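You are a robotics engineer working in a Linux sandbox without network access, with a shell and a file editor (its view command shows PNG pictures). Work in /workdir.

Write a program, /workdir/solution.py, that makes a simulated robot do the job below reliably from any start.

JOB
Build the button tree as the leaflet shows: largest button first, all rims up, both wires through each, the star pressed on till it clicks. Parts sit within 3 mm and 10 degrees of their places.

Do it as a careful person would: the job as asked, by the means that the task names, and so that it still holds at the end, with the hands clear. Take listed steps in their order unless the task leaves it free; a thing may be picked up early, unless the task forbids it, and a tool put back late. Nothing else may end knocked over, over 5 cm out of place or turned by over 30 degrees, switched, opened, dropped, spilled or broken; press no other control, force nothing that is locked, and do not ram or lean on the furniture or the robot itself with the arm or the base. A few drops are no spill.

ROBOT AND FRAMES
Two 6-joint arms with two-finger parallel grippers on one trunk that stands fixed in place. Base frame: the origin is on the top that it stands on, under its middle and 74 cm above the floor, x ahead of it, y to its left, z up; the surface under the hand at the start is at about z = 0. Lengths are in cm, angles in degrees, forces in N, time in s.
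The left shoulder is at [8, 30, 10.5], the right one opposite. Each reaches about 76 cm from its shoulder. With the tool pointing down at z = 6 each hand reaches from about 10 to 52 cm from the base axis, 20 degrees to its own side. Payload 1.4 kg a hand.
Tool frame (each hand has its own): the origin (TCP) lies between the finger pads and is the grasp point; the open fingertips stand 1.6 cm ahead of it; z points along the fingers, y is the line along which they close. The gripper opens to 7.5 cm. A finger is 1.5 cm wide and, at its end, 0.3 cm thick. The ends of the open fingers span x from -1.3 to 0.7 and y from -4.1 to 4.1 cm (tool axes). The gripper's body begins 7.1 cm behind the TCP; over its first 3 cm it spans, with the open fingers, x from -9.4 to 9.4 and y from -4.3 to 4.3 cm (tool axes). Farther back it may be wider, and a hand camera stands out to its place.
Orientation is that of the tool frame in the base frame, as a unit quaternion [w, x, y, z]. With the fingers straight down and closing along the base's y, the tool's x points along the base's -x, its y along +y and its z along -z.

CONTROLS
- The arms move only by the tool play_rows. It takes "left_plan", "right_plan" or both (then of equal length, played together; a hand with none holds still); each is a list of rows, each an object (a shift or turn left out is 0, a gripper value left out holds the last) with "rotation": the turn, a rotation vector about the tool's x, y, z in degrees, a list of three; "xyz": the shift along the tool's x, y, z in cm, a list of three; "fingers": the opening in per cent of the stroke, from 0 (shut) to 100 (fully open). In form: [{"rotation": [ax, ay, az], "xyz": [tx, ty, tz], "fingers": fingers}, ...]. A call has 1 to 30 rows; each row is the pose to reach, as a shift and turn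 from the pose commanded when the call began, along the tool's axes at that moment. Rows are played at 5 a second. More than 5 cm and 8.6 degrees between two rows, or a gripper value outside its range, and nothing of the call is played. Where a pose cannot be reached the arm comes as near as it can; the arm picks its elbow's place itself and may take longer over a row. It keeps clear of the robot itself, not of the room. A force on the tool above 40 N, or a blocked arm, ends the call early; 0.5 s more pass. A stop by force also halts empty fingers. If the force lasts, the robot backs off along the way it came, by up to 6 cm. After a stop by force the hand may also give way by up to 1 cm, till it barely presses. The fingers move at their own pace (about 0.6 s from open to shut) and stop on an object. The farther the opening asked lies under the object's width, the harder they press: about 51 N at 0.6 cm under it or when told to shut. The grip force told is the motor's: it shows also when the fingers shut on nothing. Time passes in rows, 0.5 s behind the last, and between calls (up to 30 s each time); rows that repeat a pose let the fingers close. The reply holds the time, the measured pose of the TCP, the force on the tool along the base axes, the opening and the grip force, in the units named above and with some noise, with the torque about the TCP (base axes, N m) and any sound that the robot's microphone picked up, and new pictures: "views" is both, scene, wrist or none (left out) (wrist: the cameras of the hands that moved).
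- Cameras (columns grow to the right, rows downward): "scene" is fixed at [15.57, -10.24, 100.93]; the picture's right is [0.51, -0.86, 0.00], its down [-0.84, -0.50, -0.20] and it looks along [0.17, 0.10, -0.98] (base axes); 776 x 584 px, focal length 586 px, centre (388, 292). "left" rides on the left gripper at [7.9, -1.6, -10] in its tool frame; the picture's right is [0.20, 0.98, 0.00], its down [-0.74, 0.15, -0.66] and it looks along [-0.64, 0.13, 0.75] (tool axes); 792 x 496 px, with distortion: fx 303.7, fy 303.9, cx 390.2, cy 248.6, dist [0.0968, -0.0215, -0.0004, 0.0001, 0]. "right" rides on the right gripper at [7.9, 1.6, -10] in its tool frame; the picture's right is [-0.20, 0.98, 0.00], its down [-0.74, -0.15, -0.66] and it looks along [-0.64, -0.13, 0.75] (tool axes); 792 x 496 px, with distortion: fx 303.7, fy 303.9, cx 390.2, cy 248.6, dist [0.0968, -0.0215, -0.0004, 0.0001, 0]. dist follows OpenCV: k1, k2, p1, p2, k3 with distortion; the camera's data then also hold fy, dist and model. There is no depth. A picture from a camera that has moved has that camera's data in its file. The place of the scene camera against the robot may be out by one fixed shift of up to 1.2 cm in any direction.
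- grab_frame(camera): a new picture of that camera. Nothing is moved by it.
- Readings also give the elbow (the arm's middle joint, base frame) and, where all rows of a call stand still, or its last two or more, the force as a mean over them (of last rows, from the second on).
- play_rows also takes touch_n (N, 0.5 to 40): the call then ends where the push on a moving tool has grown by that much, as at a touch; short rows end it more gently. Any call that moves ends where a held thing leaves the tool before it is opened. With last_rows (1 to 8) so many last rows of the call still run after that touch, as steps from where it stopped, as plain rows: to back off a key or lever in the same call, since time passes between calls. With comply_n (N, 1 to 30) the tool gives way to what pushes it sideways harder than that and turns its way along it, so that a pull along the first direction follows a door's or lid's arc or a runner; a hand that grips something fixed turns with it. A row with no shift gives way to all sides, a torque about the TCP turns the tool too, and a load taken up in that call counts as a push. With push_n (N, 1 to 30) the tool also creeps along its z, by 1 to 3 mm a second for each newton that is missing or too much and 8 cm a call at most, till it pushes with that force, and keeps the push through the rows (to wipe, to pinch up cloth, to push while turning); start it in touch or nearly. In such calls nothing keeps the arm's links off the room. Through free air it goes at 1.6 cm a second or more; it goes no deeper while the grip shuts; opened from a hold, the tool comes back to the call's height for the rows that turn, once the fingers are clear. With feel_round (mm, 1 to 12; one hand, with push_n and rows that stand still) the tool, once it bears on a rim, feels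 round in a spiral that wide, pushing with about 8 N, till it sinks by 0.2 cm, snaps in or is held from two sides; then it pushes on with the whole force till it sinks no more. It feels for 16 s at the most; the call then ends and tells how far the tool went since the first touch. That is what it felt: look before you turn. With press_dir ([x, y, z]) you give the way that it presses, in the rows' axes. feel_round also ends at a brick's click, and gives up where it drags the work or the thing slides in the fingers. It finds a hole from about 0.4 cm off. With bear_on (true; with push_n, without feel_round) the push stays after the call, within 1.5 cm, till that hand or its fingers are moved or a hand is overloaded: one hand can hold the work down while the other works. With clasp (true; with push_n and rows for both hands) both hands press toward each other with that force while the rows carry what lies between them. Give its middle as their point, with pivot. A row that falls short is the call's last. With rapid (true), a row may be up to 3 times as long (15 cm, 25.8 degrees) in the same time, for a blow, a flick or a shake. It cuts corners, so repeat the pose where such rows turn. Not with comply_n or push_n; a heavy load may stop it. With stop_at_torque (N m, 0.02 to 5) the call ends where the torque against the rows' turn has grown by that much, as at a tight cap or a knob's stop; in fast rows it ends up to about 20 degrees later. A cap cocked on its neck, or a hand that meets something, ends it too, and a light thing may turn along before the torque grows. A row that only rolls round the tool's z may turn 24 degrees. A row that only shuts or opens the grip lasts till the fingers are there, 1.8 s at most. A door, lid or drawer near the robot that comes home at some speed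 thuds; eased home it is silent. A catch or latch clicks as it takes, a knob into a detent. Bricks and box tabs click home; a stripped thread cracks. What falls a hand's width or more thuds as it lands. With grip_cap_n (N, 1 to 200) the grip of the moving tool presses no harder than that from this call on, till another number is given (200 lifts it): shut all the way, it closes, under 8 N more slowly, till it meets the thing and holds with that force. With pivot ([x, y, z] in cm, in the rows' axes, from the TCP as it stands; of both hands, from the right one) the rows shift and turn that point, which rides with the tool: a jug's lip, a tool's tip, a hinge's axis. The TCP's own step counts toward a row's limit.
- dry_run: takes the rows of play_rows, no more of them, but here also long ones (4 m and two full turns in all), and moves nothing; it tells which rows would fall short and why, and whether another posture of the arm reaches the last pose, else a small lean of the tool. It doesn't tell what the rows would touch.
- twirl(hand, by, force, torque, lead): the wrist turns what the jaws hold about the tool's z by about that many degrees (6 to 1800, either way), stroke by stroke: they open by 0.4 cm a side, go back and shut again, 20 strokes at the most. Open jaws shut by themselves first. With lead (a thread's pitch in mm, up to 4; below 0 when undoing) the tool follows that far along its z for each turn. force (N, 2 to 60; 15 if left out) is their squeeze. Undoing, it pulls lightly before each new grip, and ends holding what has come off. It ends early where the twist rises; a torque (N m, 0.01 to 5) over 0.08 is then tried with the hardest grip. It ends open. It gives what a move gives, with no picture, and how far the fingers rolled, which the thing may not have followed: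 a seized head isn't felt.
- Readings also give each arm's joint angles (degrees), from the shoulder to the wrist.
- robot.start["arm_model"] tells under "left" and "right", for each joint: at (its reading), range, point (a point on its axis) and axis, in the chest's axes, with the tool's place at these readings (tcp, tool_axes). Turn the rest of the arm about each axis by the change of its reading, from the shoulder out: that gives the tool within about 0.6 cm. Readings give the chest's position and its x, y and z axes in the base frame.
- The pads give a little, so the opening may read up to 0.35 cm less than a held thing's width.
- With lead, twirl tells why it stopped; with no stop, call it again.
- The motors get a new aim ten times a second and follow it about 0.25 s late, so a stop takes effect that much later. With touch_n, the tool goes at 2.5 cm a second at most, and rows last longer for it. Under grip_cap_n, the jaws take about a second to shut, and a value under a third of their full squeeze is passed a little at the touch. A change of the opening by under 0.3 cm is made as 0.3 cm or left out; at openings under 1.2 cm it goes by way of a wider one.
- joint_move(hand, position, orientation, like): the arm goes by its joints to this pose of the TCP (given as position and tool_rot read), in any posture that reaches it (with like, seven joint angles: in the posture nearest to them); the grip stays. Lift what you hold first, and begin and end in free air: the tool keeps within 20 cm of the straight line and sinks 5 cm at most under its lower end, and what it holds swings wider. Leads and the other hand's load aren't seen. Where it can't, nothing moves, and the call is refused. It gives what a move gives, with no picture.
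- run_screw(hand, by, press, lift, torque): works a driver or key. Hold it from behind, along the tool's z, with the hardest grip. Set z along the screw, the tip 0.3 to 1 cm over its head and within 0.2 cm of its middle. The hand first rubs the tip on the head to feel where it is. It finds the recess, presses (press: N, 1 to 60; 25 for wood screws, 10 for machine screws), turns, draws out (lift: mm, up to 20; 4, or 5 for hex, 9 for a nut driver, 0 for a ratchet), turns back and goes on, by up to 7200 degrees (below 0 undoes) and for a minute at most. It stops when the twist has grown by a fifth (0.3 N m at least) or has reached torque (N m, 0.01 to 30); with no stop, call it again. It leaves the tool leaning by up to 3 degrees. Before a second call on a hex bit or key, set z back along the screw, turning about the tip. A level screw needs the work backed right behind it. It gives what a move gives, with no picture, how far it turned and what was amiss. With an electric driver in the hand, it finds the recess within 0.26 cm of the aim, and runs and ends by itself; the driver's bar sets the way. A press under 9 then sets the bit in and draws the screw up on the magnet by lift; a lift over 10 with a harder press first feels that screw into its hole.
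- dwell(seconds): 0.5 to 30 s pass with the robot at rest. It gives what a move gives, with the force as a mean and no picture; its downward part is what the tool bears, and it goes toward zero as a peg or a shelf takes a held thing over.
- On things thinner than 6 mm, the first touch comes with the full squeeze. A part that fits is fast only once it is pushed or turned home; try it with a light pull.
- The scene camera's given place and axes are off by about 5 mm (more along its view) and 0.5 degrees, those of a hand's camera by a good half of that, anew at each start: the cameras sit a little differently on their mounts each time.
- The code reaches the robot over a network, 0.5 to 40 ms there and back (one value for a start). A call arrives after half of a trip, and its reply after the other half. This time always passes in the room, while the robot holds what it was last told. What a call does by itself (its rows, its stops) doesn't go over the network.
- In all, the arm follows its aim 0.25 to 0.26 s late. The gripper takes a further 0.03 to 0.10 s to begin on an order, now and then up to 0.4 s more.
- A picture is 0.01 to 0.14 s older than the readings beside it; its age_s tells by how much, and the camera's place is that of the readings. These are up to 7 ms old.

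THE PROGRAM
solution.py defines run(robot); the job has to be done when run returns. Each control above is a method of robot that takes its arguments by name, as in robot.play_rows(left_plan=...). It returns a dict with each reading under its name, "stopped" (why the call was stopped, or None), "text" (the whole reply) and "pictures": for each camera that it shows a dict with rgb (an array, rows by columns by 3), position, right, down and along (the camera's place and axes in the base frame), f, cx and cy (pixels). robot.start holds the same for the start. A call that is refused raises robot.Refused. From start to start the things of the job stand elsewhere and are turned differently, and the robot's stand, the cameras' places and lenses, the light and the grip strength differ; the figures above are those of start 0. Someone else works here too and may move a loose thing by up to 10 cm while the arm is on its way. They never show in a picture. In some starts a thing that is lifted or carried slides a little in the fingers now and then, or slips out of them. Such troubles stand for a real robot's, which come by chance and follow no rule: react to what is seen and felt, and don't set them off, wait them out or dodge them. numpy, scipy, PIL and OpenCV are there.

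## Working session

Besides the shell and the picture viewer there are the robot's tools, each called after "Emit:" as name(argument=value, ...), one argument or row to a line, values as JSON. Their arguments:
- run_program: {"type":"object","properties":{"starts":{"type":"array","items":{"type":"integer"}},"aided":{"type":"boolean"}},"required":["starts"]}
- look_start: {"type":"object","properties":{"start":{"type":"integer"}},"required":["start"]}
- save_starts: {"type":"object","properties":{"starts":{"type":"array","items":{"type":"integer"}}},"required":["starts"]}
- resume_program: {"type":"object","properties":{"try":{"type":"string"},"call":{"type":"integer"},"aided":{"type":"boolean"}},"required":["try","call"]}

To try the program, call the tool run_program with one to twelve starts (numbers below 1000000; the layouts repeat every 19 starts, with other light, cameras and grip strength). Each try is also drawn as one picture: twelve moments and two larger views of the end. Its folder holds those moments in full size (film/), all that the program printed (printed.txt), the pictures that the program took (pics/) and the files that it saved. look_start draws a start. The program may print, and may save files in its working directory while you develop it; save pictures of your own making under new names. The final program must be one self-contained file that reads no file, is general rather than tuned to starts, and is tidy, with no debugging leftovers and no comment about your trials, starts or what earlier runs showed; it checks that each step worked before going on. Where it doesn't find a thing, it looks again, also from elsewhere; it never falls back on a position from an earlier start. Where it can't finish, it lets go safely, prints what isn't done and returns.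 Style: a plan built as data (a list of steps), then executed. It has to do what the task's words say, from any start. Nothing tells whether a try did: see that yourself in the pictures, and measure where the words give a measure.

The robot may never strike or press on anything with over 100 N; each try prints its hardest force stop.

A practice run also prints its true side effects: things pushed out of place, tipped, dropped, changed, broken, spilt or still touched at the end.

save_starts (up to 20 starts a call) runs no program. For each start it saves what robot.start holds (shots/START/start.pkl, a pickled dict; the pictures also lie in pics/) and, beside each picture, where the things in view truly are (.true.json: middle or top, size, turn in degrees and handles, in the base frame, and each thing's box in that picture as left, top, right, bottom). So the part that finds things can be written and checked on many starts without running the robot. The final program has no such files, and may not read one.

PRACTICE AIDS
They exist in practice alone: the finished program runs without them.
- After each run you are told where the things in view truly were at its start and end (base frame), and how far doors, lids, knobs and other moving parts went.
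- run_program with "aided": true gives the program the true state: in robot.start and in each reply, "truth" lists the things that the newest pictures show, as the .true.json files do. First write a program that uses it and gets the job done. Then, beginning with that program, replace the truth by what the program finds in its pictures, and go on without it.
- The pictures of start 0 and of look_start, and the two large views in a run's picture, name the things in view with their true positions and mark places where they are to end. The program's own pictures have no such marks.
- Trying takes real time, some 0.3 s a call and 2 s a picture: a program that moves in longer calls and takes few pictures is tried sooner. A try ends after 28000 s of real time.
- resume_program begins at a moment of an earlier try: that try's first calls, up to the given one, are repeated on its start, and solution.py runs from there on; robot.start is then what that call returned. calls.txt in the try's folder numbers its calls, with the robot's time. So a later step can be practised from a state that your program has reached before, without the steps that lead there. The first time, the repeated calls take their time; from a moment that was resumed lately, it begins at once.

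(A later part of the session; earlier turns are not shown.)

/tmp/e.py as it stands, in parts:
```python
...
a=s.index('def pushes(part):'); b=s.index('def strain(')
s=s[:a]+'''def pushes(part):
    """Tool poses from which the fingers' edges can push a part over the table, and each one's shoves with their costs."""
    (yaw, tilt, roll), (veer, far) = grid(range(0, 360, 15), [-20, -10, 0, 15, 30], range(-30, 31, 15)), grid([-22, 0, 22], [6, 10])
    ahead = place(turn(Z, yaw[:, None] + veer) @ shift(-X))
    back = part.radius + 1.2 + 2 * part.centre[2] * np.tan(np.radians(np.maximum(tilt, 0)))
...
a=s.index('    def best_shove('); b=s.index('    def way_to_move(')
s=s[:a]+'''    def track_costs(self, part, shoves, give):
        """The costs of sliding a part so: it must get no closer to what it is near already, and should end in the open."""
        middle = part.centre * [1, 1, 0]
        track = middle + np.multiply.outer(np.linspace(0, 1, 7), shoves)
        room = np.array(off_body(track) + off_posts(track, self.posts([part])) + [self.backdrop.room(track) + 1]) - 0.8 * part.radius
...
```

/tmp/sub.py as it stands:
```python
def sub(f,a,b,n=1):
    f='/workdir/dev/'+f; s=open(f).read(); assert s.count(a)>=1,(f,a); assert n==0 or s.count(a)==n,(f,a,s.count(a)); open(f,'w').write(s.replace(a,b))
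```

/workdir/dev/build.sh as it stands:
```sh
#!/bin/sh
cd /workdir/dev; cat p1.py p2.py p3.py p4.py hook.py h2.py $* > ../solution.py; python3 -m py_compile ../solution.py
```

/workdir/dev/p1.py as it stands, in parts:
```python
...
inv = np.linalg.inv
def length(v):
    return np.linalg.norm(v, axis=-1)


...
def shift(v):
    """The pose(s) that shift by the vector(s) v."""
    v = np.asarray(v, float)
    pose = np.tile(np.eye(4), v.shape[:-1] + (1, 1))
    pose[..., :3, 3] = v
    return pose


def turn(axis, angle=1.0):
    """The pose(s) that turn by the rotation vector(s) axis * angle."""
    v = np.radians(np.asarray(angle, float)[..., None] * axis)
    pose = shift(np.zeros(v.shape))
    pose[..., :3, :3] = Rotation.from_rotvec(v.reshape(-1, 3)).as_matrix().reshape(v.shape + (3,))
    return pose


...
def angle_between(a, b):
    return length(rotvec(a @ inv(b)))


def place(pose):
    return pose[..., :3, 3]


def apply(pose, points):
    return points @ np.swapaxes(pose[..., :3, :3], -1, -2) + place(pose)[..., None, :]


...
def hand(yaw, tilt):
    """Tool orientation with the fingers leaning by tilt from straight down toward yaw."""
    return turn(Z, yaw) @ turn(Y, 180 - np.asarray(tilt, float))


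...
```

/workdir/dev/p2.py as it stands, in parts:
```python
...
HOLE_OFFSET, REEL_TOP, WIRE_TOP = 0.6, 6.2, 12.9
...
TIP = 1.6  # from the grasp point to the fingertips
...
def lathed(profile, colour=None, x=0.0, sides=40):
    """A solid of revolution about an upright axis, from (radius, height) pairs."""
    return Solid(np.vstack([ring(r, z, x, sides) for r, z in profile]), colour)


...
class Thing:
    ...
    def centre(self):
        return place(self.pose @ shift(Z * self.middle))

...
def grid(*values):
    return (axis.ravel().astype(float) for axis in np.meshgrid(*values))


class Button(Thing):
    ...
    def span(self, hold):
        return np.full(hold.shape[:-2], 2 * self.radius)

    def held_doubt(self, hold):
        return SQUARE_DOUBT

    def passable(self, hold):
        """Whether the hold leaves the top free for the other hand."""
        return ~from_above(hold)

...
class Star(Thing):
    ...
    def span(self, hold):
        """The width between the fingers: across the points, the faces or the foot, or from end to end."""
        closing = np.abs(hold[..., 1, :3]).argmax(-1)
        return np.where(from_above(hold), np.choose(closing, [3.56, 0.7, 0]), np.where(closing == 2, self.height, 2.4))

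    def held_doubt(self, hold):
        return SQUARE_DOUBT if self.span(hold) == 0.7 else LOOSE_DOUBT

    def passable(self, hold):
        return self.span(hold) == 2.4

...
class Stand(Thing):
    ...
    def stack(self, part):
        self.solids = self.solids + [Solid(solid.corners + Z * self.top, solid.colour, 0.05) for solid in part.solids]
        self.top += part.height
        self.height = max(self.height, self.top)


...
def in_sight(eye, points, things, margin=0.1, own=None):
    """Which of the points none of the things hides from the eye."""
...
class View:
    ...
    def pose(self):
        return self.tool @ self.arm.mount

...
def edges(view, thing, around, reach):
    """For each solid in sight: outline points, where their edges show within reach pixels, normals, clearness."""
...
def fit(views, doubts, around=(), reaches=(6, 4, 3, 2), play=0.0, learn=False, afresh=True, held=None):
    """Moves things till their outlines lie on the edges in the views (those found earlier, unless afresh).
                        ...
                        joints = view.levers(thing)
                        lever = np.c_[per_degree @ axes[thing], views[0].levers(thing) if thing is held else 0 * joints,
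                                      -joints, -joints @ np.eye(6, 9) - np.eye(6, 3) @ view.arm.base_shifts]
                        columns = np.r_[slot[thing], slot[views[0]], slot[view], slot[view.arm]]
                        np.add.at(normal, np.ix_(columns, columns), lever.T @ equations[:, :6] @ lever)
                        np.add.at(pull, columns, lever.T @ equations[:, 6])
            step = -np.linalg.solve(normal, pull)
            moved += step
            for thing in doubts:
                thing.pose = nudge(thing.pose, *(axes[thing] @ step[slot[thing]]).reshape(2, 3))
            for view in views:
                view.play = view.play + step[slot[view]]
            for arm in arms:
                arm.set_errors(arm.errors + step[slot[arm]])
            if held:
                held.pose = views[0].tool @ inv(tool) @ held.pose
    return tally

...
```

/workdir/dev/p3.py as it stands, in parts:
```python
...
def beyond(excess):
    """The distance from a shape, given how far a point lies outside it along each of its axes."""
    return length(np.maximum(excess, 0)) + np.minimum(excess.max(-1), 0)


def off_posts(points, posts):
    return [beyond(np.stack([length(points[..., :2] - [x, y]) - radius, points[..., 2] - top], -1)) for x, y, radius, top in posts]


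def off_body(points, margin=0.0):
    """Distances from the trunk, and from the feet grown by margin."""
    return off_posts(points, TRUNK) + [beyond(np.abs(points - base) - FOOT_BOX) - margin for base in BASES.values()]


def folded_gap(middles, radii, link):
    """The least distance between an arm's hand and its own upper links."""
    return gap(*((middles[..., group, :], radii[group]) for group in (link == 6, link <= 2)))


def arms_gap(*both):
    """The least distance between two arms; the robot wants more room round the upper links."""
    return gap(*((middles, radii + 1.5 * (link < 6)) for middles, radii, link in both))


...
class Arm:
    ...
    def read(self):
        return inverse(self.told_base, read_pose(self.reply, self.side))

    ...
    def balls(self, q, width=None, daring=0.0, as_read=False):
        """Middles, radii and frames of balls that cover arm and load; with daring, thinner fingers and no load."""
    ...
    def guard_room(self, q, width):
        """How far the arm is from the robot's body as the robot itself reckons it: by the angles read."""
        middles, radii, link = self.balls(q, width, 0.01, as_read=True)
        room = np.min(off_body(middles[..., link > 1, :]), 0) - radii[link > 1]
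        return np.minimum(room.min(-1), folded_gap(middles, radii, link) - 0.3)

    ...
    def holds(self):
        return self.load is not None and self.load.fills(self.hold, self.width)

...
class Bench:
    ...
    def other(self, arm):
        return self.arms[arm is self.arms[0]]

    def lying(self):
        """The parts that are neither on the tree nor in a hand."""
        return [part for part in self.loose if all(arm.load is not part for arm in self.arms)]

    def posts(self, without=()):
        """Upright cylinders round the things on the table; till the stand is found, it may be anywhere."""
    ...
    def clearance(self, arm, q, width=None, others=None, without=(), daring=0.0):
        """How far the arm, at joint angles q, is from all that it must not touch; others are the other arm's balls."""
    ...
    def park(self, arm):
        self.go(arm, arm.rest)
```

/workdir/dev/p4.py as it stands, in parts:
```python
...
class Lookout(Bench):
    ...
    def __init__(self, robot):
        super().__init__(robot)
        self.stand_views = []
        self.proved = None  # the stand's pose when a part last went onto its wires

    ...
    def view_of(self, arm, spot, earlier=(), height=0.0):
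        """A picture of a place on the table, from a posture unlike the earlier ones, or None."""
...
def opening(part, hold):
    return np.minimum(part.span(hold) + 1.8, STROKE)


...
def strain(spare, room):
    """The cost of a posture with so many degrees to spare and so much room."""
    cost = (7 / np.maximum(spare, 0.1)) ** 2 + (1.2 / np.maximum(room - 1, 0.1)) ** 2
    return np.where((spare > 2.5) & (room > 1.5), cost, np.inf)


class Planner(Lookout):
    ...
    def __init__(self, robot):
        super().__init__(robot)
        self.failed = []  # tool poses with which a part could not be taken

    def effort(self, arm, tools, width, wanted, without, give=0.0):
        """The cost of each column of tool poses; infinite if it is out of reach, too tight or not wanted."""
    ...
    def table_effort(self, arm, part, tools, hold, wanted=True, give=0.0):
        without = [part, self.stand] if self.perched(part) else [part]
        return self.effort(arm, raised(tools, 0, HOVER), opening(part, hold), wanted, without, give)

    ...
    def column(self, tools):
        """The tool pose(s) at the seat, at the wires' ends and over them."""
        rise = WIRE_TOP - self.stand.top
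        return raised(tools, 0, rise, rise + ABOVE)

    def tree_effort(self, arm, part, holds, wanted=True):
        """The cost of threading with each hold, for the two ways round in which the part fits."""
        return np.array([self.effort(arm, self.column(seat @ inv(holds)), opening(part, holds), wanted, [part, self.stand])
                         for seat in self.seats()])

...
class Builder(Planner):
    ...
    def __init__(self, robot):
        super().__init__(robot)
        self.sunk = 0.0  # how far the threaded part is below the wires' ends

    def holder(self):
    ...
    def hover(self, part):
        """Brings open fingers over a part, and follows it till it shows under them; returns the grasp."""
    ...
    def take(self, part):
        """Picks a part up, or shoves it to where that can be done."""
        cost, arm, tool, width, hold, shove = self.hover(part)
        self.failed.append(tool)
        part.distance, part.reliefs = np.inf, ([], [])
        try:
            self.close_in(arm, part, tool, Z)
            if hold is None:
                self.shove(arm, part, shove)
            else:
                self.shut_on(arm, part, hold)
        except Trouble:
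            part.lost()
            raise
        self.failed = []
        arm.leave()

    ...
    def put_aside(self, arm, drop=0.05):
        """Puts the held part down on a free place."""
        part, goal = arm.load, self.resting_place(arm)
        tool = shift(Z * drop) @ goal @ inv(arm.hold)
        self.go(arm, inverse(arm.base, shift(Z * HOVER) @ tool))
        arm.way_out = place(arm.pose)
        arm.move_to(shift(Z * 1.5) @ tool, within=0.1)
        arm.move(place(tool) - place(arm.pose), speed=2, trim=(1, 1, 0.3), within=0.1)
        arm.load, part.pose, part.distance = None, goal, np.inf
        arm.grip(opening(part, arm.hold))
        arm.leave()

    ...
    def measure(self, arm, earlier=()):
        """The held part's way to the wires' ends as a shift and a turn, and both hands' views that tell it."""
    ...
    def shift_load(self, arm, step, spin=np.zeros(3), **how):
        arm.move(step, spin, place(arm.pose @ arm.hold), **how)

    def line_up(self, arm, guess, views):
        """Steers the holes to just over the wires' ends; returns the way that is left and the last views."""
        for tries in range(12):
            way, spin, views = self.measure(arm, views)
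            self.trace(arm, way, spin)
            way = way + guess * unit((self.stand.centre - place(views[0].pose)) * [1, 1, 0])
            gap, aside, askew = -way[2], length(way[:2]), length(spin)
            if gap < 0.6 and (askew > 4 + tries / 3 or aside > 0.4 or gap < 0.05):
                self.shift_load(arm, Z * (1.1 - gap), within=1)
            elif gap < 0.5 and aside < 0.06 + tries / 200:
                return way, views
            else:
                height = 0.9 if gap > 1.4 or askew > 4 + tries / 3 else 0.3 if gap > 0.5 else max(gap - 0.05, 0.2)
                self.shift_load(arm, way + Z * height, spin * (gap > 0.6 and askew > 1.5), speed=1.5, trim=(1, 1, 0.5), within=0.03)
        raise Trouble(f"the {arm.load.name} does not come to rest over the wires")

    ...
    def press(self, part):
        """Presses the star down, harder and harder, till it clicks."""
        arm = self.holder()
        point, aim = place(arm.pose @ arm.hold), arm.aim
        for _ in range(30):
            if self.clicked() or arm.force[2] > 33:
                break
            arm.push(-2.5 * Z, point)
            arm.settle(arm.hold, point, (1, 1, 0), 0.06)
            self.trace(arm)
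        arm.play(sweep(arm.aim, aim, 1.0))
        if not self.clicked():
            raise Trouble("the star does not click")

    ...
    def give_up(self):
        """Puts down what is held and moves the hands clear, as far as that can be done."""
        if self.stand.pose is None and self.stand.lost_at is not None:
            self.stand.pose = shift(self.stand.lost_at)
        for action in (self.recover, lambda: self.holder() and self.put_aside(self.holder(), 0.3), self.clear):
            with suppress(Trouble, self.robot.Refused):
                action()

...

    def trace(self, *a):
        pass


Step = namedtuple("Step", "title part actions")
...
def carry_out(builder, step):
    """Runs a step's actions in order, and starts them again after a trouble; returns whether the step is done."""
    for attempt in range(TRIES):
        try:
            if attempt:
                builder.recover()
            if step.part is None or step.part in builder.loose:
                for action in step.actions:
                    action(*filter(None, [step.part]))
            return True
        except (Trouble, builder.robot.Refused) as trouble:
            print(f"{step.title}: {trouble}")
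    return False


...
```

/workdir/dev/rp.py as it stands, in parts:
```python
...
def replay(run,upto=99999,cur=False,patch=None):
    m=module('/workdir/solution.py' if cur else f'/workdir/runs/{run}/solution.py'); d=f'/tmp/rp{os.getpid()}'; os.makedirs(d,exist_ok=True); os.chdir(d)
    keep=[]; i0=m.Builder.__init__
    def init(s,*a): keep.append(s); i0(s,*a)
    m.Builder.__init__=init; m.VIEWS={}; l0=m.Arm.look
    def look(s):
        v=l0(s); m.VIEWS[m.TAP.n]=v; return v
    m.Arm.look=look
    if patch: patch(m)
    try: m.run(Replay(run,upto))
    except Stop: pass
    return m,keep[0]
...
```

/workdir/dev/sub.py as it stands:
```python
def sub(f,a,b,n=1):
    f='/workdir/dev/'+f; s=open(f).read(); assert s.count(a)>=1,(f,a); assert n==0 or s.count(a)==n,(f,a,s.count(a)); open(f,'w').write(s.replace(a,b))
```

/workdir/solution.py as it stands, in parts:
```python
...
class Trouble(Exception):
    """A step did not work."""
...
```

```bash
cd /workdir/dev && export OMP_NUM_THREADS=1 && python3 - <<'E'
from sub import sub
sub('p4.py','''        tool = shift(Z * drop) @ goal @ inv(arm.hold)
''','''        tool = shift(Z * drop) @ goal @ inv(arm.hold)
        self.park(self.other(arm))
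''')
E
cat > final.py <<'E'
import re
s=''.join(open(f'/workdir/dev/p{k}.py').read() for k in (1,2,3,4))
s=s.replace('''
    def trace(self, *a):
        pass
''','')
s=re.sub(r'^ *(self\.trace\(.*|self\.(debug|dbg|seen|give) = .*|part\.dbg = .*)\n','',s,flags=re.M)
open('/workdir/solution.py','w').write(s)
E
python3 final.py; cd ..; python3 -m py_compile solution.py; wc -l solution.py; grep -nE "trace|debug|dbg|truth|\.seen|\.give\b" solution.py; python3 -m pyflakes solution.py 2>&1 | head; awk 'length>120' solution.py | wc -l; awk 'length>120 {print FILENAME":"FNR": "$0}' dev/p1.py dev/p2.py dev/p3.py dev/p4.py | sed 's/^dev\///'
```

```text
1862 solution.py
python3.13: No module named pyflakes
38
p2.py:118:         super().__init__(f"{across} cm button", [lathed([(r - 0.04, 0), (r, 0.07), (r, 0.67), (r - 0.07, 0.78)], colour)])
p2.py:183:         point = np.array([(x, y, z) for x, z in [(0, 0), (0.54, 0.74), (0, 1.87), (-0.54, 0.74)] for y in (-0.35, 0.35)])
p2.py:217:         tools = shift(np.outer(np.where(points, 3.13, 1.95), Z)) @ hand(yaw, tilt) @ shift(np.outer(0.7 * points - TIP, Z))
p2.py:491:             view.matches.update({thing: edges(view, thing, hiding, reach) | view.holes.get(thing, {}) for thing in doubts})
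p2.py:560:         pixels = view.pixels(apply(part.pose @ shift([(column - 17) * cell, (row - 17) * cell, 0]) @ spins[best], holes))
p2.py:566:     """How far the inner wall of a rim stands out from the floor and the rim's top, on the far side of a button's face."""
p2.py:579:     """Where the thing was last, and where the colours tell that it may lie; a fallen one may touch one of its colour."""
p2.py:595:     doubts = thing.rest_doubt + [3, 3, doubt, 2 * doubt, 2 * doubt, 0] + thing.fallen * np.array([0, 0, 0.4, 10, 10, 15])
p2.py:606:         twin.level = abs(twin.pose[2, 2] - rest[2, 2]) < 0.15 and lean < 0.07 + doubt / 10 + 0.3 * isinstance(thing, Star)
p3.py:17: DETOURS = [[], [(0.5, 12)], [(0.5, 25)], [(0.3, 20), (0.7, 20)], [(0.05, 10), (0.5, 20), (0.95, 10)], [(0.3, 35), (0.7, 35)]]
p3.py:33:     return [beyond(np.stack([length(points[..., :2] - [x, y]) - radius, points[..., 2] - top], -1)) for x, y, radius, top in posts]
p3.py:241:                  for part in self.lying() if part.pose is not None and part not in without] + [(*self.stand.centre[:2], 5, 0.8)]
p3.py:255:                        1.5 * arm.guard_room(q, width) + 0.5] + [arms_gap((middles, radii, link), theirs) for theirs in others], 0)
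p4.py:41:                    and length(rival.centre - twin.centre) < 0.8 + 3 * abs(rival.lift - twin.lift) for rival in seen.values()):
p4.py:43:             if part.pose is not None and length(part.centre - twin.centre) < 1 and twin.distance > max(part.distance, 22):
p4.py:89:             spots = [(arm, middle) for middle in close for arm in arms] + sorted(spots, key=lambda spot: length(spot[1] - near))
p4.py:141:     """Tool poses from which the fingers' edges can push a part over the table, and each one's shoves with their costs."""
p4.py:142:     (yaw, tilt, roll), (veer, far) = grid(range(0, 360, 15), [-20, -10, 0, 15, 30], range(-30, 31, 15)), grid([-22, 0, 22], [6, 10])
p4.py:156:     (yaw, tilt, roll), (way, far) = grid(range(0, 360, 15), range(-30, 31, 15), range(-30, 31, 15)), grid(range(0, 360, 15), [5, 9, 14])
p4.py:159:     return tools[:, None], place(turn(Z, way) @ shift(np.outer(far, X))), far / 5 + ((tilt / 20) ** 2 + (roll / 20) ** 2)[:, None]
p4.py:199:         return np.array([self.effort(arm, self.column(seat @ inv(holds)), opening(part, holds), wanted, [part, self.stand])
p4.py:207:             effort[part.passable(holds)] = (costs + self.tree_effort(self.other(arm), part, next_holds).min(0)).min(initial=20)
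p4.py:212:         costs = sum(12 * (length(place(tools) - place(tool)) < 3) * (angle_between(tools, tool) < 20) for tool in self.failed)
p4.py:233:         """The costs of sliding a part so: it must get no closer to what it is near already, and should end in the open."""
p4.py:236:         room = np.array(off_body(track) + off_posts(track, self.posts([part])) + [self.backdrop.room(track) + 1]) - 0.8 * part.radius
p4.py:243:         """The cheapest way to slide a part with the fingers to where it can be taken or, at worst, to a more open place."""
p4.py:252:             chosen, steps = np.broadcast_to(tools, (*costs.shape, 4, 4))[best], np.broadcast_to(shoves, (*costs.shape, 3))[best]
p4.py:283:         costs = self.table_effort(arm, part, poses @ inv(arm.hold), arm.hold) + length(place(poses) - place(arm.pose)) / 20
p4.py:306:         room = np.minimum(self.clearance(giver, giving, widths[0], []), self.clearance(taker, taking, widths[1][:, None], [])).min(1)
p4.py:308:                            arms_gap(giver.balls(giving[:, 0], widths[0], 0.01), taker.balls(taking[:, 0], part.span(holds[pick]))))
p4.py:311:         total = costs[good] + strain(90, np.array([room - 1.5, 1.3 + 2 * apart, between])).sum(0) + np.maximum(14 - aside, 0) / 3
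p4.py:333:         return options[min(np.argsort(cost)[:60], key=lambda k: cost[k] - 8 * in_sight(eyes[k], shown, fingers, 0.2).sum())]
p4.py:359:             tally = fit([theirs, view], {part: 1.5 * part.held_doubt(giver.hold)}, hands, (reach, 8, 5, 3, 2), 0.5, held=part)
p4.py:410:             if last and part.distance < 23 and length(place(over - arm.pose)) < 1.5 and angle_between(over, arm.pose) < 10:
p4.py:585:                 self.shift_load(arm, way + Z * height, spin * (gap > 0.6 and askew > 1.5), speed=1.5, trim=(1, 1, 0.5), within=0.03)
p4.py:649:         tally = fit(views, {twin: [0.05, 0.05, 0.15, 1, 1, 0], self.stand: [0.2, 0.2, 0, 0, 0, 0]}, hands, (4, 3, 2), 0.2)
p4.py:682:                 off = place(part.pose) - Z * WIRE_TOP - (self.stand.lost_at if self.stand.pose is None else self.stand.centre)
p4.py:698:         views = [view for arm in self.arms * 2 if (view := self.view_of(arm, self.stand.centre, (), self.stand.height + 4))]
```

```bash
cd /workdir/dev && export OMP_NUM_THREADS=1 && for f in p1 p2 p3 p4; do cp $f.py ${f}_prewrap.py; done && python3 - <<'E'
R={'p2.py':{
118:'''        profile = [(r - 0.04, 0), (r, 0.07), (r, 0.67), (r - 0.07, 0.78)]
        super().__init__(f"{across} cm button", [lathed(profile, colour)])''',
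183:'''        kite = [(0, 0), (0.54, 0.74), (0, 1.87), (-0.54, 0.74)]
        point = np.array([(x, y, z) for x, z in kite for y in (-0.35, 0.35)])''',
217:'''        height, depth = np.where(points, 3.13, 1.95), 0.7 * points - TIP
        tools = shift(np.outer(height, Z)) @ hand(yaw, tilt) @ shift(np.outer(depth, Z))''',
491:'''            for thing in doubts:
                view.matches[thing] = edges(view, thing, hiding, reach) | view.holes.get(thing, {})''',
560:'''        seen = part.pose @ shift([(column - 17) * cell, (row - 17) * cell, 0]) @ spins[best]
        pixels = view.pixels(apply(seen, holes))''',
566:'''    """How far the inner wall of a rim stands out from the floor and the rim's top, on a button's far side."""''',
579:'''    """Where the thing was last, and where its colour shows; a fallen one may touch another of that colour."""''',
595:'''    doubts = thing.rest_doubt + [3, 3, doubt, 2 * doubt, 2 * doubt, 0]
    doubts += thing.fallen * np.array([0, 0, 0.4, 10, 10, 15])''',
606:'''        most_lean = 0.07 + doubt / 10 + 0.3 * isinstance(thing, Star)
        twin.level = abs(twin.pose[2, 2] - rest[2, 2]) < 0.15 and lean < most_lean''',
},'p3.py':{
17:'''DETOURS = [[], [(0.5, 12)], [(0.5, 25)], [(0.3, 20), (0.7, 20)],
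           [(0.05, 10), (0.5, 20), (0.95, 10)], [(0.3, 35), (0.7, 35)]]''',
33:'''    return [beyond(np.stack([length(points[..., :2] - [x, y]) - radius, points[..., 2] - top], -1))
            for x, y, radius, top in posts]''',
241:'''                 for part in self.lying() if part.pose is not None and part not in without]
        posts.append((*self.stand.centre[:2], 5, 0.8))''',
254:'''        own = [2 * folded_gap(middles, radii, link) + 0.5, 1.5 * arm.guard_room(q, width) + 0.5]
        apart = [arms_gap((middles, radii, link), theirs) for theirs in others]''',
255:'''        return np.min([(np.min(room, 0) - radii[link > 1]).min(-1), *own, *apart], 0)''',
},'p4.py':{
41:'''                   and length(rival.centre - twin.centre) < 0.8 + 3 * abs(rival.lift - twin.lift)
                   for rival in seen.values()):''',
43:'''            unmoved = part.pose is not None and length(part.centre - twin.centre) < 1
            if unmoved and twin.distance > max(part.distance, 22):''',
89:'''            spots.sort(key=lambda pair: length(pair[1] - near))
            spots = [(arm, middle) for middle in close for arm in arms] + spots''',
141:'''    """Tool poses from which the fingers' edges can push a part over the table, each one's shoves, and their costs."""''',
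142:'''    yaw, tilt, roll = grid(range(0, 360, 15), [-20, -10, 0, 15, 30], range(-30, 31, 15))
    veer, far = grid([-22, 0, 22], [6, 10])''',
156:'''    yaw, tilt, roll = grid(range(0, 360, 15), range(-30, 31, 15), range(-30, 31, 15))
    way, far = grid(range(0, 360, 15), [5, 9, 14])''',
159:'''    costs = far / 5 + ((tilt / 20) ** 2 + (roll / 20) ** 2)[:, None]
    return tools[:, None], place(turn(Z, way) @ shift(np.outer(far, X))), costs''',
199:'''        width, without = opening(part, holds), [part, self.stand]
        return np.array([self.effort(arm, self.column(seat @ inv(holds)), width, wanted, without)''',
207:'''            costs = costs + self.tree_effort(self.other(arm), part, next_holds).min(0)
            effort[part.passable(holds)] = costs.min(initial=20)''',
212:'''        costs = sum(12 * (length(place(tools) - place(tool)) < 3) * (angle_between(tools, tool) < 20)
                    for tool in self.failed)''',
233:'''        """The costs of sliding a part so: it must get no closer to what it is near, and should end in the open."""''',
236:'''        room = off_body(track) + off_posts(track, self.posts([part])) + [self.backdrop.room(track) + 1]
        room = np.array(room) - 0.8 * part.radius''',
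243:'''        """The cheapest way to slide a part to where it can be taken or, at worst, to a more open place."""''',
252:'''            chosen = np.broadcast_to(tools, (*costs.shape, 4, 4))[best]
            steps = np.broadcast_to(shoves, (*costs.shape, 3))[best]''',
283:'''        costs = self.table_effort(arm, part, poses @ inv(arm.hold), arm.hold)
        costs += length(place(poses) - place(arm.pose)) / 20''',
305:'''        giver_open, taker_open, taker_shut = opening(part, giver.hold), opening(part, holds[pick]), part.span(holds[pick])''',
306:'''        room = np.minimum(self.clearance(giver, giving, giver_open, []),
                          self.clearance(taker, taking, taker_open[:, None], [])).min(1)''',
307:'''        apart = np.min([arms_gap(giver.balls(giving[:, 0], theirs, 0.01), taker.balls(taking[:, 0], ours))''',
308:'''                        for theirs, ours in ((giver.width, taker_open), (giver_open, taker_shut))], 0)''',
311:'''        total = costs[good] + strain(90, np.array([room - 1.5, 1.3 + 2 * apart, between])).sum(0)
        total += np.maximum(14 - aside, 0) / 3''',
333:'''        best = min(np.argsort(cost)[:60], key=lambda k: cost[k] - 8 * in_sight(eyes[k], shown, fingers, 0.2).sum())
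        return options[best]''',
359:'''            doubt = 1.5 * part.held_doubt(giver.hold)
            tally = fit([theirs, view], {part: doubt}, hands, (reach, 8, 5, 3, 2), 0.5, held=part)''',
410:'''            there = length(place(over - arm.pose)) < 1.5 and angle_between(over, arm.pose) < 10
            if last and there and part.distance < 23:''',
585:'''                spin = spin * (gap > 0.6 and askew > 1.5)
                self.shift_load(arm, way + Z * height, spin, speed=1.5, trim=(1, 1, 0.5), within=0.03)''',
649:'''        doubts = {twin: [0.05, 0.05, 0.15, 1, 1, 0], self.stand: [0.2, 0.2, 0, 0, 0, 0]}
        tally = fit(views, doubts, hands, (4, 3, 2), 0.2)''',
682:'''                foot = self.stand.lost_at if self.stand.pose is None else self.stand.centre
                off = place(part.pose) - foot - Z * WIRE_TOP''',
698:'''        middle, height = self.stand.centre, self.stand.height + 4
        views = [view for arm in self.arms * 2 if (view := self.view_of(arm, middle, (), height))]''',
}}
R['p4.py'][305]='''        giver_open, taker_open = opening(part, giver.hold), opening(part, holds[pick])'''
R['p4.py'][308]='''                        for theirs, ours in ((giver.width, taker_open), (giver_open, part.span(holds[pick])))], 0)'''
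for f,rep in R.items():
    L=open(f).read().split('\n')
    for n,t in rep.items():
        if len(L[n-1])<=120: print(f,n,'replacing short:',L[n-1].strip()[:90])
        L[n-1]=t
    open(f,'w').write('\n'.join(L))
E
awk 'length>120 {print FILENAME":"FNR}' p1.py p2.py p3.py p4.py; python3 final.py; python3 -m py_compile ../solution.py; python3 - <<'E'
import ast,re,collections
s=open('/workdir/solution.py').read(); t=ast.parse(s)
words=collections.Counter(re.findall(r'[A-Za-z_]\w*',s))
names=set()
for n in ast.walk(t):
    if isinstance(n,(ast.FunctionDef,ast.ClassDef)): names.add(n.name)
    elif isinstance(n,ast.Name) and isinstance(n.ctx,ast.Store): names.add(n.id)
    elif isinstance(n,ast.Attribute) and isinstance(n.ctx,ast.Store): names.add(n.attr)
    elif isinstance(n,ast.alias): names.add((n.asname or n.name).split('.')[0])
print('used once:',[n for n in names if words[n]<2])
for f in ast.walk(t):
    if isinstance(f,ast.FunctionDef):
        st={n.id for n in ast.walk(f) if isinstance(n,ast.Name) and isinstance(n.ctx,ast.Store)}|{a.arg for a in f.args.args}
        ld={n.id for n in ast.walk(f) if isinstance(n,ast.Name) and isinstance(n.ctx,ast.Load)}
        if st-ld-{'_','self'}: print(f.name,st-ld-{'_','self'})
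E
python3 mt.py run; python3 t7.py | grep -c '!'; python3 stb.py run | head -1
```

```text
p3.py 254 replacing short: return np.min([(np.min(room, 0) - radii[link > 1]).min(-1), 2 * folded_gap(middles, radii,
p4.py 305 replacing short: widths = opening(part, giver.hold), opening(part, holds[pick])
p4.py 307 replacing short: apart = np.minimum(arms_gap(giver.balls(giving[:, 0], None, 0.01), taker.balls(taking[:, 0
used once: ['run']
guesses {'view'}
held_doubt {'hold'}
take {'cost', 'width'}
thread {'spin'}
press {'part'}
button 10 none 0 z [12.1 14.6 19.2] spare [ 6.3 10.5 13.1] room [3.1 3.5] apart [1.3 1.6] n [21.  22.8 47. ] cpu 1.6
star 25 none 0 z [ 7.   7.7 10.6] spare [ 8.5 15.3 19.5] room [3.5 4.2] apart [0.5 0.7] n [  7. 366. 600.] cpu 1.4
0
0 52 found 51 xy [0.29 0.7  0.95] yaw [0.47 2.29 5.73] bad 0
```

```bash
cd /workdir/dev && python3 - <<'E'
from sub import sub
sub('p4.py','''cost, arm, tool, width, hold, shove = self.hover(part)''','''_, arm, tool, _, hold, shove = self.hover(part)''')
sub('p4.py','''            way, spin, views = self.measure(arm, views)
            self.trace(arm, way, spin)
            if arm.force''','''            way, _, views = self.measure(arm, views)
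            self.trace(arm, way, _)
            if arm.force''')
sub('p4.py','''raise Trouble("the star does not click")''','''raise Trouble(f"the {part.name} does not click")''')
sub('p4.py','''        except (Trouble, builder.robot.Refused) as trouble:''','''        except builder.troubles as trouble:''')
sub('p4.py','''with suppress(Trouble, self.robot.Refused):''','''with suppress(*self.troubles):''')
sub('p4.py','''        self.sunk = 0.0  # how far the threaded part is below the wires' ends
''','''        self.troubles = Trouble, robot.Refused, ValueError  # the last is raised by a fit that breaks down
        self.sunk = 0.0  # how far the threaded part is below the wires' ends
''')
E
python3 final.py && cd .. && python3 -m py_compile solution.py && cp solution.py dev/final_v1.py && tail -48 solution.py
```

```text
            self.stand.pose = shift(self.stand.lost_at)
        for action in (self.recover, lambda: self.holder() and self.put_aside(self.holder(), 0.3), self.clear):
            with suppress(*self.troubles):
                action()

    def clear(self):
        for arm in self.arms:
            self.park(arm)


Step = namedtuple("Step", "title part actions")
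TRIES = 10


def make_plan(builder):
    *buttons, star = builder.loose
    onto_wires = [builder.fetch, builder.approach, builder.thread, builder.lower]
    release = [builder.let_go, builder.check]
    return ([Step("look over the table", None, [builder.survey])]
            + [Step(f"thread the {button.name}", button, onto_wires + release) for button in buttons]
            + [Step("press the star on", star, onto_wires + [builder.press] + release),
               Step("move the hands clear", None, [builder.clear])])


def carry_out(builder, step):
    """Runs a step's actions in order, and starts them again after a trouble; returns whether the step is done."""
    for attempt in range(TRIES):
        try:
            if attempt:
                builder.recover()
            if step.part is None or step.part in builder.loose:
                for action in step.actions:
                    action(*filter(None, [step.part]))
            return True
        except builder.troubles as trouble:
            print(f"{step.title}: {trouble}")
    return False


def run(robot):
    builder = Builder(robot)
    plan = make_plan(builder)
    for number, step in enumerate(plan):
        if not carry_out(builder, step):
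            builder.give_up()
            print("Not done: " + "; ".join(step.title for step in plan[number:]))
            return
    print("The button tree is built.")
```

Emit:
run_program(
  starts=[500,501,502,503,504,505,506,507,508,509],
)

```text
start 500: the program ran to its end; ended at 547 s after 543 calls; force stops 0; side effects: none; picture: runs/035_start500/film.png
truly, at the start (base frame, cm): tree stand middle [31.1, 4.5, 6.4], turned -50.0 degrees; coat button middle [35.9, -12.5, 0.4], turned -19.0 degrees; coat button middle [14.7, 19.6, 0.4], turned 105.0 degrees; coat button middle [43.0, 30.1, 0.4], turned 161.0 degrees; coat button middle [26.8, -9.4, 0.4], turned -170.0 degrees; coat button middle [36.0, 28.7, 0.4], turned 4.0 degrees; coat button middle [45.9, -1.3, 0.4], turned -20.0 degrees; coat button middle [34.5, 16.0, 0.4], turned -73.0 degrees; tree star middle [15.7, -2.4, 0.9], turned -159.0 degrees; stock box middle [66.5, -27.5, 4.1], turned -90.0 degrees; stock box middle [66.5, 44.5, 4.1], turned -90.0 degrees; leaflet middle [61.5, 5.9, 13.3], turned -92.0 degrees; stock box middle [66.5, -47.5, 4.1], turned -90.0 degrees
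truly, at the end (base frame, cm): tree stand middle [31.1, 4.5, 6.4], turned -50.0 degrees; coat button middle [31.1, 4.6, 6.6], turned -51.0 degrees; coat button middle [31.0, 4.6, 7.4], turned -52.0 degrees; coat button middle [31.1, 4.6, 8.2], turned 128.0 degrees; coat button middle [31.0, 4.5, 9.0], turned 130.0 degrees; coat button middle [31.1, 4.5, 9.8], turned -50.0 degrees; coat button middle [31.0, 4.5, 10.6], turned -48.0 degrees; coat button middle [31.1, 4.5, 11.4], turned -52.0 degrees; tree star middle [31.1, 4.5, 14.1], turned 128.0 degrees; stock box middle [66.5, -27.5, 4.1], turned -90.0 degrees; stock box middle [66.5, -47.5, 4.1], turned -90.0 degrees; stock box middle [66.5, 44.5, 4.1], turned -90.0 degrees
thread the 3.8 cm button: the left arm was stopped: stopped in row 4 (left hand): the held thing left the tool; the commanded pose is now the measured one
The button tree is built.

start 501: the program ran to its end; ended at 526 s after 491 calls; force stops 0; side effects: none; picture: runs/035_start501/film.png
truly, at the start (base frame, cm): tree stand middle [26.4, 5.7, 6.4], turned 137.0 degrees; coat button middle [39.5, -18.5, 0.4], turned -128.0 degrees; coat button middle [25.4, 23.9, 0.4], turned 180.0 degrees; coat button middle [31.1, 39.0, 0.4], turned 155.0 degrees; coat button middle [20.6, -6.2, 0.4], turned 1.0 degrees; coat button middle [13.9, 34.9, 0.4], turned 109.0 degrees; coat button middle [42.2, 1.6, 0.4], turned 76.0 degrees; coat button middle [43.1, 12.2, 0.4], turned -150.0 degrees; tree star middle [28.1, -22.6, 0.9], turned -46.0 degrees; stock box middle [61.5, -27.5, 4.1], turned -90.0 degrees; stock box middle [61.5, 44.5, 4.1], turned -90.0 degrees; leaflet middle [57.4, 7.3, 13.3], turned -89.0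 degrees; stock box middle [61.5, -47.5, 4.1], turned -90.0 degrees
truly, at the end (base frame, cm): tree stand middle [26.4, 5.7, 6.4], turned 137.0 degrees; coat button middle [26.3, 5.7, 6.6], turned -42.0 degrees; coat button middle [26.3, 5.7, 7.4], turned 136.0 degrees; coat button middle [26.4, 5.7, 8.2], turned 137.0 degrees; coat button middle [26.3, 5.7, 9.0], turned -43.0 degrees; coat button middle [26.4, 5.8, 9.8], turned -43.0 degrees; coat button middle [26.4, 5.7, 10.6], turned 136.0 degrees; coat button middle [26.3, 5.7, 11.4], turned 134.0 degrees; tree star middle [26.4, 5.7, 14.1], turned 138.0 degrees; stock box middle [61.5, -27.5, 4.1], turned -90.0 degrees; stock box middle [61.5, 44.5, 4.1], turned -90.0 degrees; stock box middle [61.5, -47.5, 4.1], turned -90.0 degrees; leaflet middle [57.4, 7.3, 13.3], turned -89.0 degrees
The button tree is built.

start 502: the program ran to its end; ended at 585 s after 551 calls; force stops 0; side effects: none; picture: runs/035_start502/film.png
truly, at the start (base frame, cm): tree stand middle [42.8, -16.9, 6.4], turned 50.0 degrees; coat button middle [33.6, -33.6, 0.4], turned -152.0 degrees; coat button middle [34.9, 8.5, 0.4], turned 36.0 degrees; coat button middle [35.6, 24.5, 0.4], turned 103.0 degrees; coat button middle [22.0, -22.0, 0.4], turned 122.0 degrees; coat button middle [8.9, 4.4, 0.4], turned -28.0 degrees; coat button middle [30.0, -7.7, 0.4], turned -63.0 degrees; coat button middle [45.0, -5.5, 0.4], turned 10.0 degrees; tree star middle [12.9, -22.5, 0.9], turned -86.0 degrees; stock box middle [66.5, 29.5, 4.1], turned -90.0 degrees; stock box middle [66.5, -42.5, 4.1], turned -90.0 degrees; leaflet middle [64.2, -6.5, 13.3], turned -83.0 degrees; gable panel middle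 [45.4, 65.4, 4.4], turned -90.0 degrees; stock box middle [66.5, -62.5, 4.1], turned -90.0 degrees
truly, at the end (base frame, cm): tree stand middle [42.8, -16.9, 6.4], turned 51.0 degrees; coat button middle [42.9, -16.8, 6.6], turned -129.0 degrees; coat button middle [42.8, -16.8, 7.4], turned 52.0 degrees; coat button middle [42.9, -16.9, 8.2], turned 51.0 degrees; coat button middle [42.9, -16.9, 9.0], turned 51.0 degrees; coat button middle [42.8, -16.9, 9.8], turned -132.0 degrees; coat button middle [42.8, -16.8, 10.6], turned -127.0 degrees; coat button middle [42.8, -16.8, 11.4], turned 53.0 degrees; tree star middle [42.8, -16.9, 14.1], turned -128.0 degrees; stock box middle [66.5, -42.5, 4.1], turned -90.0 degrees
The button tree is built.

start 503: the program ran to its end; ended at 559 s after 523 calls; force stops 0; side effects: none; picture: runs/035_start503/film.png
truly, at the start (base frame, cm): tree stand middle [37.2, 8.2, 6.4], turned -121.0 degrees; coat button middle [35.5, -18.6, 0.4], turned 132.0 degrees; coat button middle [25.9, 2.8, 0.4], turned -176.0 degrees; coat button middle [42.3, 25.2, 0.4], turned 158.0 degrees; coat button middle [20.3, -13.8, 0.4], turned -101.0 degrees; coat button middle [21.5, 20.9, 0.4], turned 143.0 degrees; coat button middle [35.2, -5.4, 0.4], turned -31.0 degrees; coat button middle [48.5, 9.3, 0.4], turned -79.0 degrees; tree star middle [10.7, -16.3, 0.9], turned -84.0 degrees; stock box middle [66.5, -32.5, 4.1], turned -90.0 degrees; stock box middle [66.5, 39.5, 4.1], turned -90.0 degrees; leaflet middle [65.7, 4.3, 13.3], turned -96.0 degrees; stock box middle [66.5, -52.5, 4.1], turned -90.0 degrees
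truly, at the end (base frame, cm): tree stand middle [37.2, 8.2, 6.4], turned -121.0 degrees; coat button middle [37.2, 8.3, 6.6], turned -120.0 degrees; coat button middle [37.2, 8.2, 7.4], turned -120.0 degrees; coat button middle [37.3, 8.2, 8.2], turned 58.0 degrees; coat button middle [37.2, 8.3, 9.0], turned -123.0 degrees; coat button middle [37.2, 8.2, 9.8], turned -124.0 degrees; coat button middle [37.3, 8.3, 10.6], turned -120.0 degrees; coat button middle [37.2, 8.3, 11.4], turned -121.0 degrees; tree star middle [37.2, 8.2, 14.1], turned -121.0 degrees; cottage roof middle [24.0, 74.5, 4.5], turned -90.0 degrees; stock box middle [66.5, -32.5, 4.1], turned -90.0 degrees; stock box middle [66.5, 39.5, 4.1], turned -90.0 degrees
The button tree is built.

start 504: the program ran to its end; ended at 566 s after 530 calls; force stops 0; side effects: none; picture: runs/035_start504/film.png
truly, at the start (base frame, cm): tree stand middle [23.6, 7.7, 6.4], turned 3.0 degrees; coat button middle [40.8, -5.4, 0.4], turned -148.0 degrees; coat button middle [29.9, 21.2, 0.4], turned 171.0 degrees; coat button middle [39.8, 37.3, 0.4], turned 12.0 degrees; coat button middle [23.6, -5.5, 0.4], turned 11.0 degrees; coat button middle [21.6, 24.6, 0.4], turned -106.0 degrees; coat button middle [40.9, 9.1, 0.4], turned -74.0 degrees; coat button middle [33.0, 7.8, 0.4], turned -41.0 degrees; tree star middle [16.8, -13.4, 0.9], turned -148.0 degrees; stock box middle [66.5, -27.5, 4.1], turned -90.0 degrees; stock box middle [66.5, 44.5, 4.1], turned -90.0 degrees; leaflet middle [60.8, 5.0, 13.3], turned -79.0 degrees; stock box middle [66.5, -47.5, 4.1], turned -90.0 degrees
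truly, at the end (base frame, cm): tree stand middle [23.6, 7.7, 6.4], turned 3.0 degrees; coat button middle [23.6, 7.8, 6.6], turned -175.0 degrees; coat button middle [23.6, 7.8, 7.4], turned -176.0 degrees; coat button middle [23.6, 7.7, 8.2], turned 4.0 degrees; coat button middle [23.6, 7.7, 9.0], turned 4.0 degrees; coat button middle [23.6, 7.7, 9.8], turned -177.0 degrees; coat button middle [23.6, 7.7, 10.6], turned 4.0 degrees; coat button middle [23.6, 7.7, 11.4], turned -176.0 degrees; tree star middle [23.6, 7.7, 14.1], turned -177.0 degrees; stock box middle [66.5, -27.5, 4.1], turned -90.0 degrees; stock box middle [66.5, -47.5, 4.1], turned -90.0 degrees; stock box middle [66.5, 44.5, 4.1], turned -90.0 degrees
press the star on: the left arm was stopped: stopped in row 16 (left hand): the held thing left the tool; the commanded pose is now the measured one
The button tree is built.

start 505: the program ran to its end; ended at 660 s after 574 calls; force stops 0; side effects: none; picture: runs/035_start505/film.png
truly, at the start (base frame, cm): tree stand middle [32.6, 10.9, 6.4], turned 144.0 degrees; coat button middle [25.7, -24.1, 0.4], turned 51.0 degrees; coat button middle [20.3, -12.8, 0.4], turned 160.0 degrees; coat button middle [17.0, 36.5, 0.4], turned -67.0 degrees; coat button middle [9.3, -3.4, 0.4], turned -59.0 degrees; coat button middle [16.1, 17.3, 0.4], turned -28.0 degrees; coat button middle [22.8, -2.6, 0.4], turned -76.0 degrees; coat button middle [35.1, -5.6, 0.4], turned -17.0 degrees; tree star middle [3.0, -16.1, 0.9], turned -178.0 degrees; stock box middle [56.5, -32.5, 4.1], turned -90.0 degrees; stock box middle [56.5, 39.5, 4.1], turned -90.0 degrees; leaflet middle [51.8, 2.8, 13.3], turned -91.0 degrees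; stock box middle [56.5, -52.5, 4.1], turned -90.0 degrees
truly, at the end (base frame, cm): tree stand middle [32.6, 10.9, 6.4], turned 144.0 degrees; coat button middle [32.6, 10.8, 6.6], turned 145.0 degrees; coat button middle [32.6, 10.9, 7.4], turned 144.0 degrees; coat button middle [32.5, 10.8, 8.2], turned -35.0 degrees; coat button middle [32.6, 10.9, 9.0], turned 143.0 degrees; coat button middle [32.6, 10.8, 9.8], turned -37.0 degrees; coat button middle [32.6, 10.9, 10.6], turned -38.0 degrees; coat button middle [32.6, 10.9, 11.4], turned -38.0 degrees; tree star middle [32.6, 10.9, 14.1], turned 144.0 degrees; stock box middle [56.5, -32.5, 4.1], turned -90.0 degrees; stock box middle [56.5, 39.5, 4.1], turned -90.0 degrees; stock box middle [56.5, -52.5, 4.1], turned -90.0 degrees; leaflet middle [51.8, 2.8, 13.3], turned -91.0 degrees
thread the 4.8 cm button: the left arm was stopped: stopped in row 6 (left hand): the held thing left the tool; the commanded pose is now the measured one
The button tree is built.

start 506: the program ran to its end; ended at 546 s after 524 calls; force stops 0; side effects: none; picture: runs/035_start506/film.png
truly, at the start (base frame, cm): tree stand middle [18.1, 5.0, 6.4], turned -16.0 degrees; coat button middle [32.0, -24.4, 0.4], turned 61.0 degrees; coat button middle [30.4, 14.3, 0.4], turned 38.0 degrees; coat button middle [36.9, 37.5, 0.4], turned 57.0 degrees; coat button middle [21.5, -4.9, 0.4], turned -2.0 degrees; coat button middle [27.4, 24.0, 0.4], turned -30.0 degrees; coat button middle [31.7, 0.0, 0.4], turned 48.0 degrees; coat button middle [38.0, 22.8, 0.4], turned -156.0 degrees; tree star middle [15.4, -7.9, 0.9], turned -1.0 degrees; stock box middle [61.5, -27.5, 4.1], turned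 -90.0 degrees; leaflet middle [56.2, 8.7, 13.3], turned -88.0 degrees; stock box middle [61.5, 44.5, 4.1], turned -90.0 degrees; stock box middle [61.5, -47.5, 4.1], turned -90.0 degrees
truly, at the end (base frame, cm): tree stand middle [18.1, 5.0, 6.4], turned -16.0 degrees; coat button middle [18.1, 5.0, 6.6], turned 165.0 degrees; coat button middle [18.1, 5.0, 7.4], turned -12.0 degrees; coat button middle [18.0, 5.1, 8.2], turned -15.0 degrees; coat button middle [18.1, 5.0, 9.0], turned -15.0 degrees; coat button middle [18.1, 5.0, 9.8], turned -15.0 degrees; coat button middle [18.1, 5.0, 10.6], turned -14.0 degrees; coat button middle [18.0, 5.0, 11.4], turned 163.0 degrees; tree star middle [18.1, 5.0, 14.1], turned 165.0 degrees; stock box middle [61.5, 44.5, 4.1], turned -90.0 degrees; stock box middle [61.5, -27.5, 4.1], turned -90.0 degrees; stock box middle [61.5, -47.5, 4.1], turned -90.0 degrees; leaflet middle [56.2, 8.7, 13.3], turned -88.0 degrees
thread the 3.2 cm button: the left arm was stopped: stopped in row 7 (left hand): the held thing left the tool; the commanded pose is now the measured one
The button tree is built.

start 507: the program ran to its end; ended at 577 s after 536 calls; force stops 0; side effects: none; picture: runs/035_start507/film.png
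truly, at the start (base frame, cm): tree stand middle [39.8, 2.2, 6.4], turned -79.0 degrees; coat button middle [47.1, -26.0, 0.4], turned -135.0 degrees; coat button middle [31.4, 14.9, 0.4], turned -72.0 degrees; coat button middle [45.8, 28.2, 0.4], turned -7.0 degrees; coat button middle [31.2, -14.5, 0.4], turned -83.0 degrees; coat button middle [18.8, 16.7, 0.4], turned 138.0 degrees; coat button middle [29.3, -5.2, 0.4], turned -89.0 degrees; coat button middle [46.2, 21.7, 0.4], turned 13.0 degrees; tree star middle [18.8, -22.0, 0.9], turned 145.0 degrees; stock box middle [66.5, -32.5, 4.1], turned -90.0 degrees; stock box middle [66.5, 39.5, 4.1], turned -90.0 degrees; leaflet middle [63.9, 4.2, 13.3], turned -89.0 degrees; stock box middle [66.5, -52.5, 4.1], turned -90.0 degrees
truly, at the end (base frame, cm): tree stand middle [39.8, 2.2, 6.4], turned -79.0 degrees; coat button middle [39.8, 2.2, 6.6], turned -78.0 degrees; coat button middle [39.8, 2.2, 7.4], turned -78.0 degrees; coat button middle [39.8, 2.1, 8.2], turned -80.0 degrees; coat button middle [39.8, 2.2, 9.0], turned -80.0 degrees; coat button middle [39.8, 2.1, 9.8], turned 101.0 degrees; coat button middle [39.8, 2.2, 10.6], turned -80.0 degrees; coat button middle [39.8, 2.2, 11.4], turned -80.0 degrees; tree star middle [39.8, 2.2, 14.1], turned 101.0 degrees; stock box middle [66.5, -32.5, 4.1], turned -90.0 degrees; stock box middle [66.5, 39.5, 4.1], turned -90.0 degrees
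press the star on: the right arm was stopped: stopped in row 8 (right hand): the held thing left the tool; the commanded pose is now the measured one
The button tree is built.

start 508: the program ran to its end; ended at 525 s after 498 calls; force stops 0; side effects: none; picture: runs/035_start508/film.png
truly, at the start (base frame, cm): tree stand middle [29.1, 6.6, 6.4], turned 95.0 degrees; coat button middle [35.3, -11.8, 0.4], turned 54.0 degrees; coat button middle [8.5, 13.7, 0.4], turned 6.0 degrees; coat button middle [37.1, 25.2, 0.4], turned 41.0 degrees; coat button middle [17.1, -2.9, 0.4], turned -93.0 degrees; coat button middle [28.7, 30.4, 0.4], turned 160.0 degrees; coat button middle [25.2, -3.9, 0.4], turned -168.0 degrees; coat button middle [39.5, 4.9, 0.4], turned -172.0 degrees; tree star middle [12.1, -10.4, 0.9], turned -120.0 degrees; stock box middle [61.5, -27.5, 4.1], turned -90.0 degrees; leaflet middle [56.6, 7.7, 13.3], turned -99.0 degrees; stock box middle [61.5, 44.5, 4.1], turned -90.0 degrees; stock box middle [61.5, -47.5, 4.1], turned -90.0 degrees
truly, at the end (base frame, cm): tree stand middle [29.1, 6.6, 6.4], turned 96.0 degrees; coat button middle [29.1, 6.6, 6.6], turned 95.0 degrees; coat button middle [29.1, 6.6, 7.4], turned -85.0 degrees; coat button middle [29.1, 6.6, 8.2], turned 95.0 degrees; coat button middle [29.1, 6.5, 9.0], turned -87.0 degrees; coat button middle [29.1, 6.6, 9.8], turned 92.0 degrees; coat button middle [29.1, 6.6, 10.6], turned -85.0 degrees; coat button middle [29.1, 6.5, 11.4], turned -86.0 degrees; tree star middle [29.1, 6.6, 14.1], turned 93.0 degrees; stock box middle [61.5, -27.5, 4.1], turned -90.0 degrees; stock box middle [61.5, 44.5, 4.1], turned -90.0 degrees;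 stock box middle [61.5, -47.5, 4.1], turned -90.0 degrees; leaflet middle [56.6, 7.7, 13.3], turned -99.0 degrees
The button tree is built.

start 509: the program ran to its end; ended at 532 s after 492 calls; force stops 0; side effects: none; picture: runs/035_start509/film.png
truly, at the start (base frame, cm): tree stand middle [16.8, 6.7, 6.4], turned -38.0 degrees; coat button middle [41.2, -15.4, 0.4], turned -163.0 degrees; coat button middle [32.4, 20.5, 0.4], turned -90.0 degrees; coat button middle [37.5, 29.7, 0.4], turned -10.0 degrees; coat button middle [17.1, -11.4, 0.4], turned 110.0 degrees; coat button middle [21.1, 24.5, 0.4], turned -128.0 degrees; coat button middle [29.1, -3.8, 0.4], turned -61.0 degrees; coat button middle [39.7, -3.1, 0.4], turned 112.0 degrees; tree star middle [29.3, -28.2, 0.9], turned -5.0 degrees; stock box middle [66.5, -32.5, 4.1], turned -90.0 degrees; stock box middle [66.5, 39.5, 4.1], turned -90.0 degrees; stock box middle [66.5, -52.5, 4.1], turned -90.0 degrees; leaflet middle [64.4, 1.2, 13.3], turned -83.0 degrees
truly, at the end (base frame, cm): tree stand middle [16.8, 6.7, 6.4], turned -38.0 degrees; coat button middle [16.8, 6.6, 6.6], turned -37.0 degrees; coat button middle [16.7, 6.7, 7.4], turned 144.0 degrees; coat button middle [16.8, 6.7, 8.2], turned -37.0 degrees; coat button middle [16.7, 6.7, 9.0], turned 141.0 degrees; coat button middle [16.7, 6.7, 9.8], turned 141.0 degrees; coat button middle [16.7, 6.7, 10.6], turned -35.0 degrees; coat button middle [16.7, 6.7, 11.4], turned 143.0 degrees; tree star middle [16.8, 6.7, 14.1], turned 143.0 degrees; stock box middle [66.5, -32.5, 4.1], turned -90.0 degrees; cottage roof middle [24.0, 74.5, 4.5], turned -90.0 degrees; stock box middle [66.5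, 39.5, 4.1], turned -90.0 degrees
The button tree is built.
```

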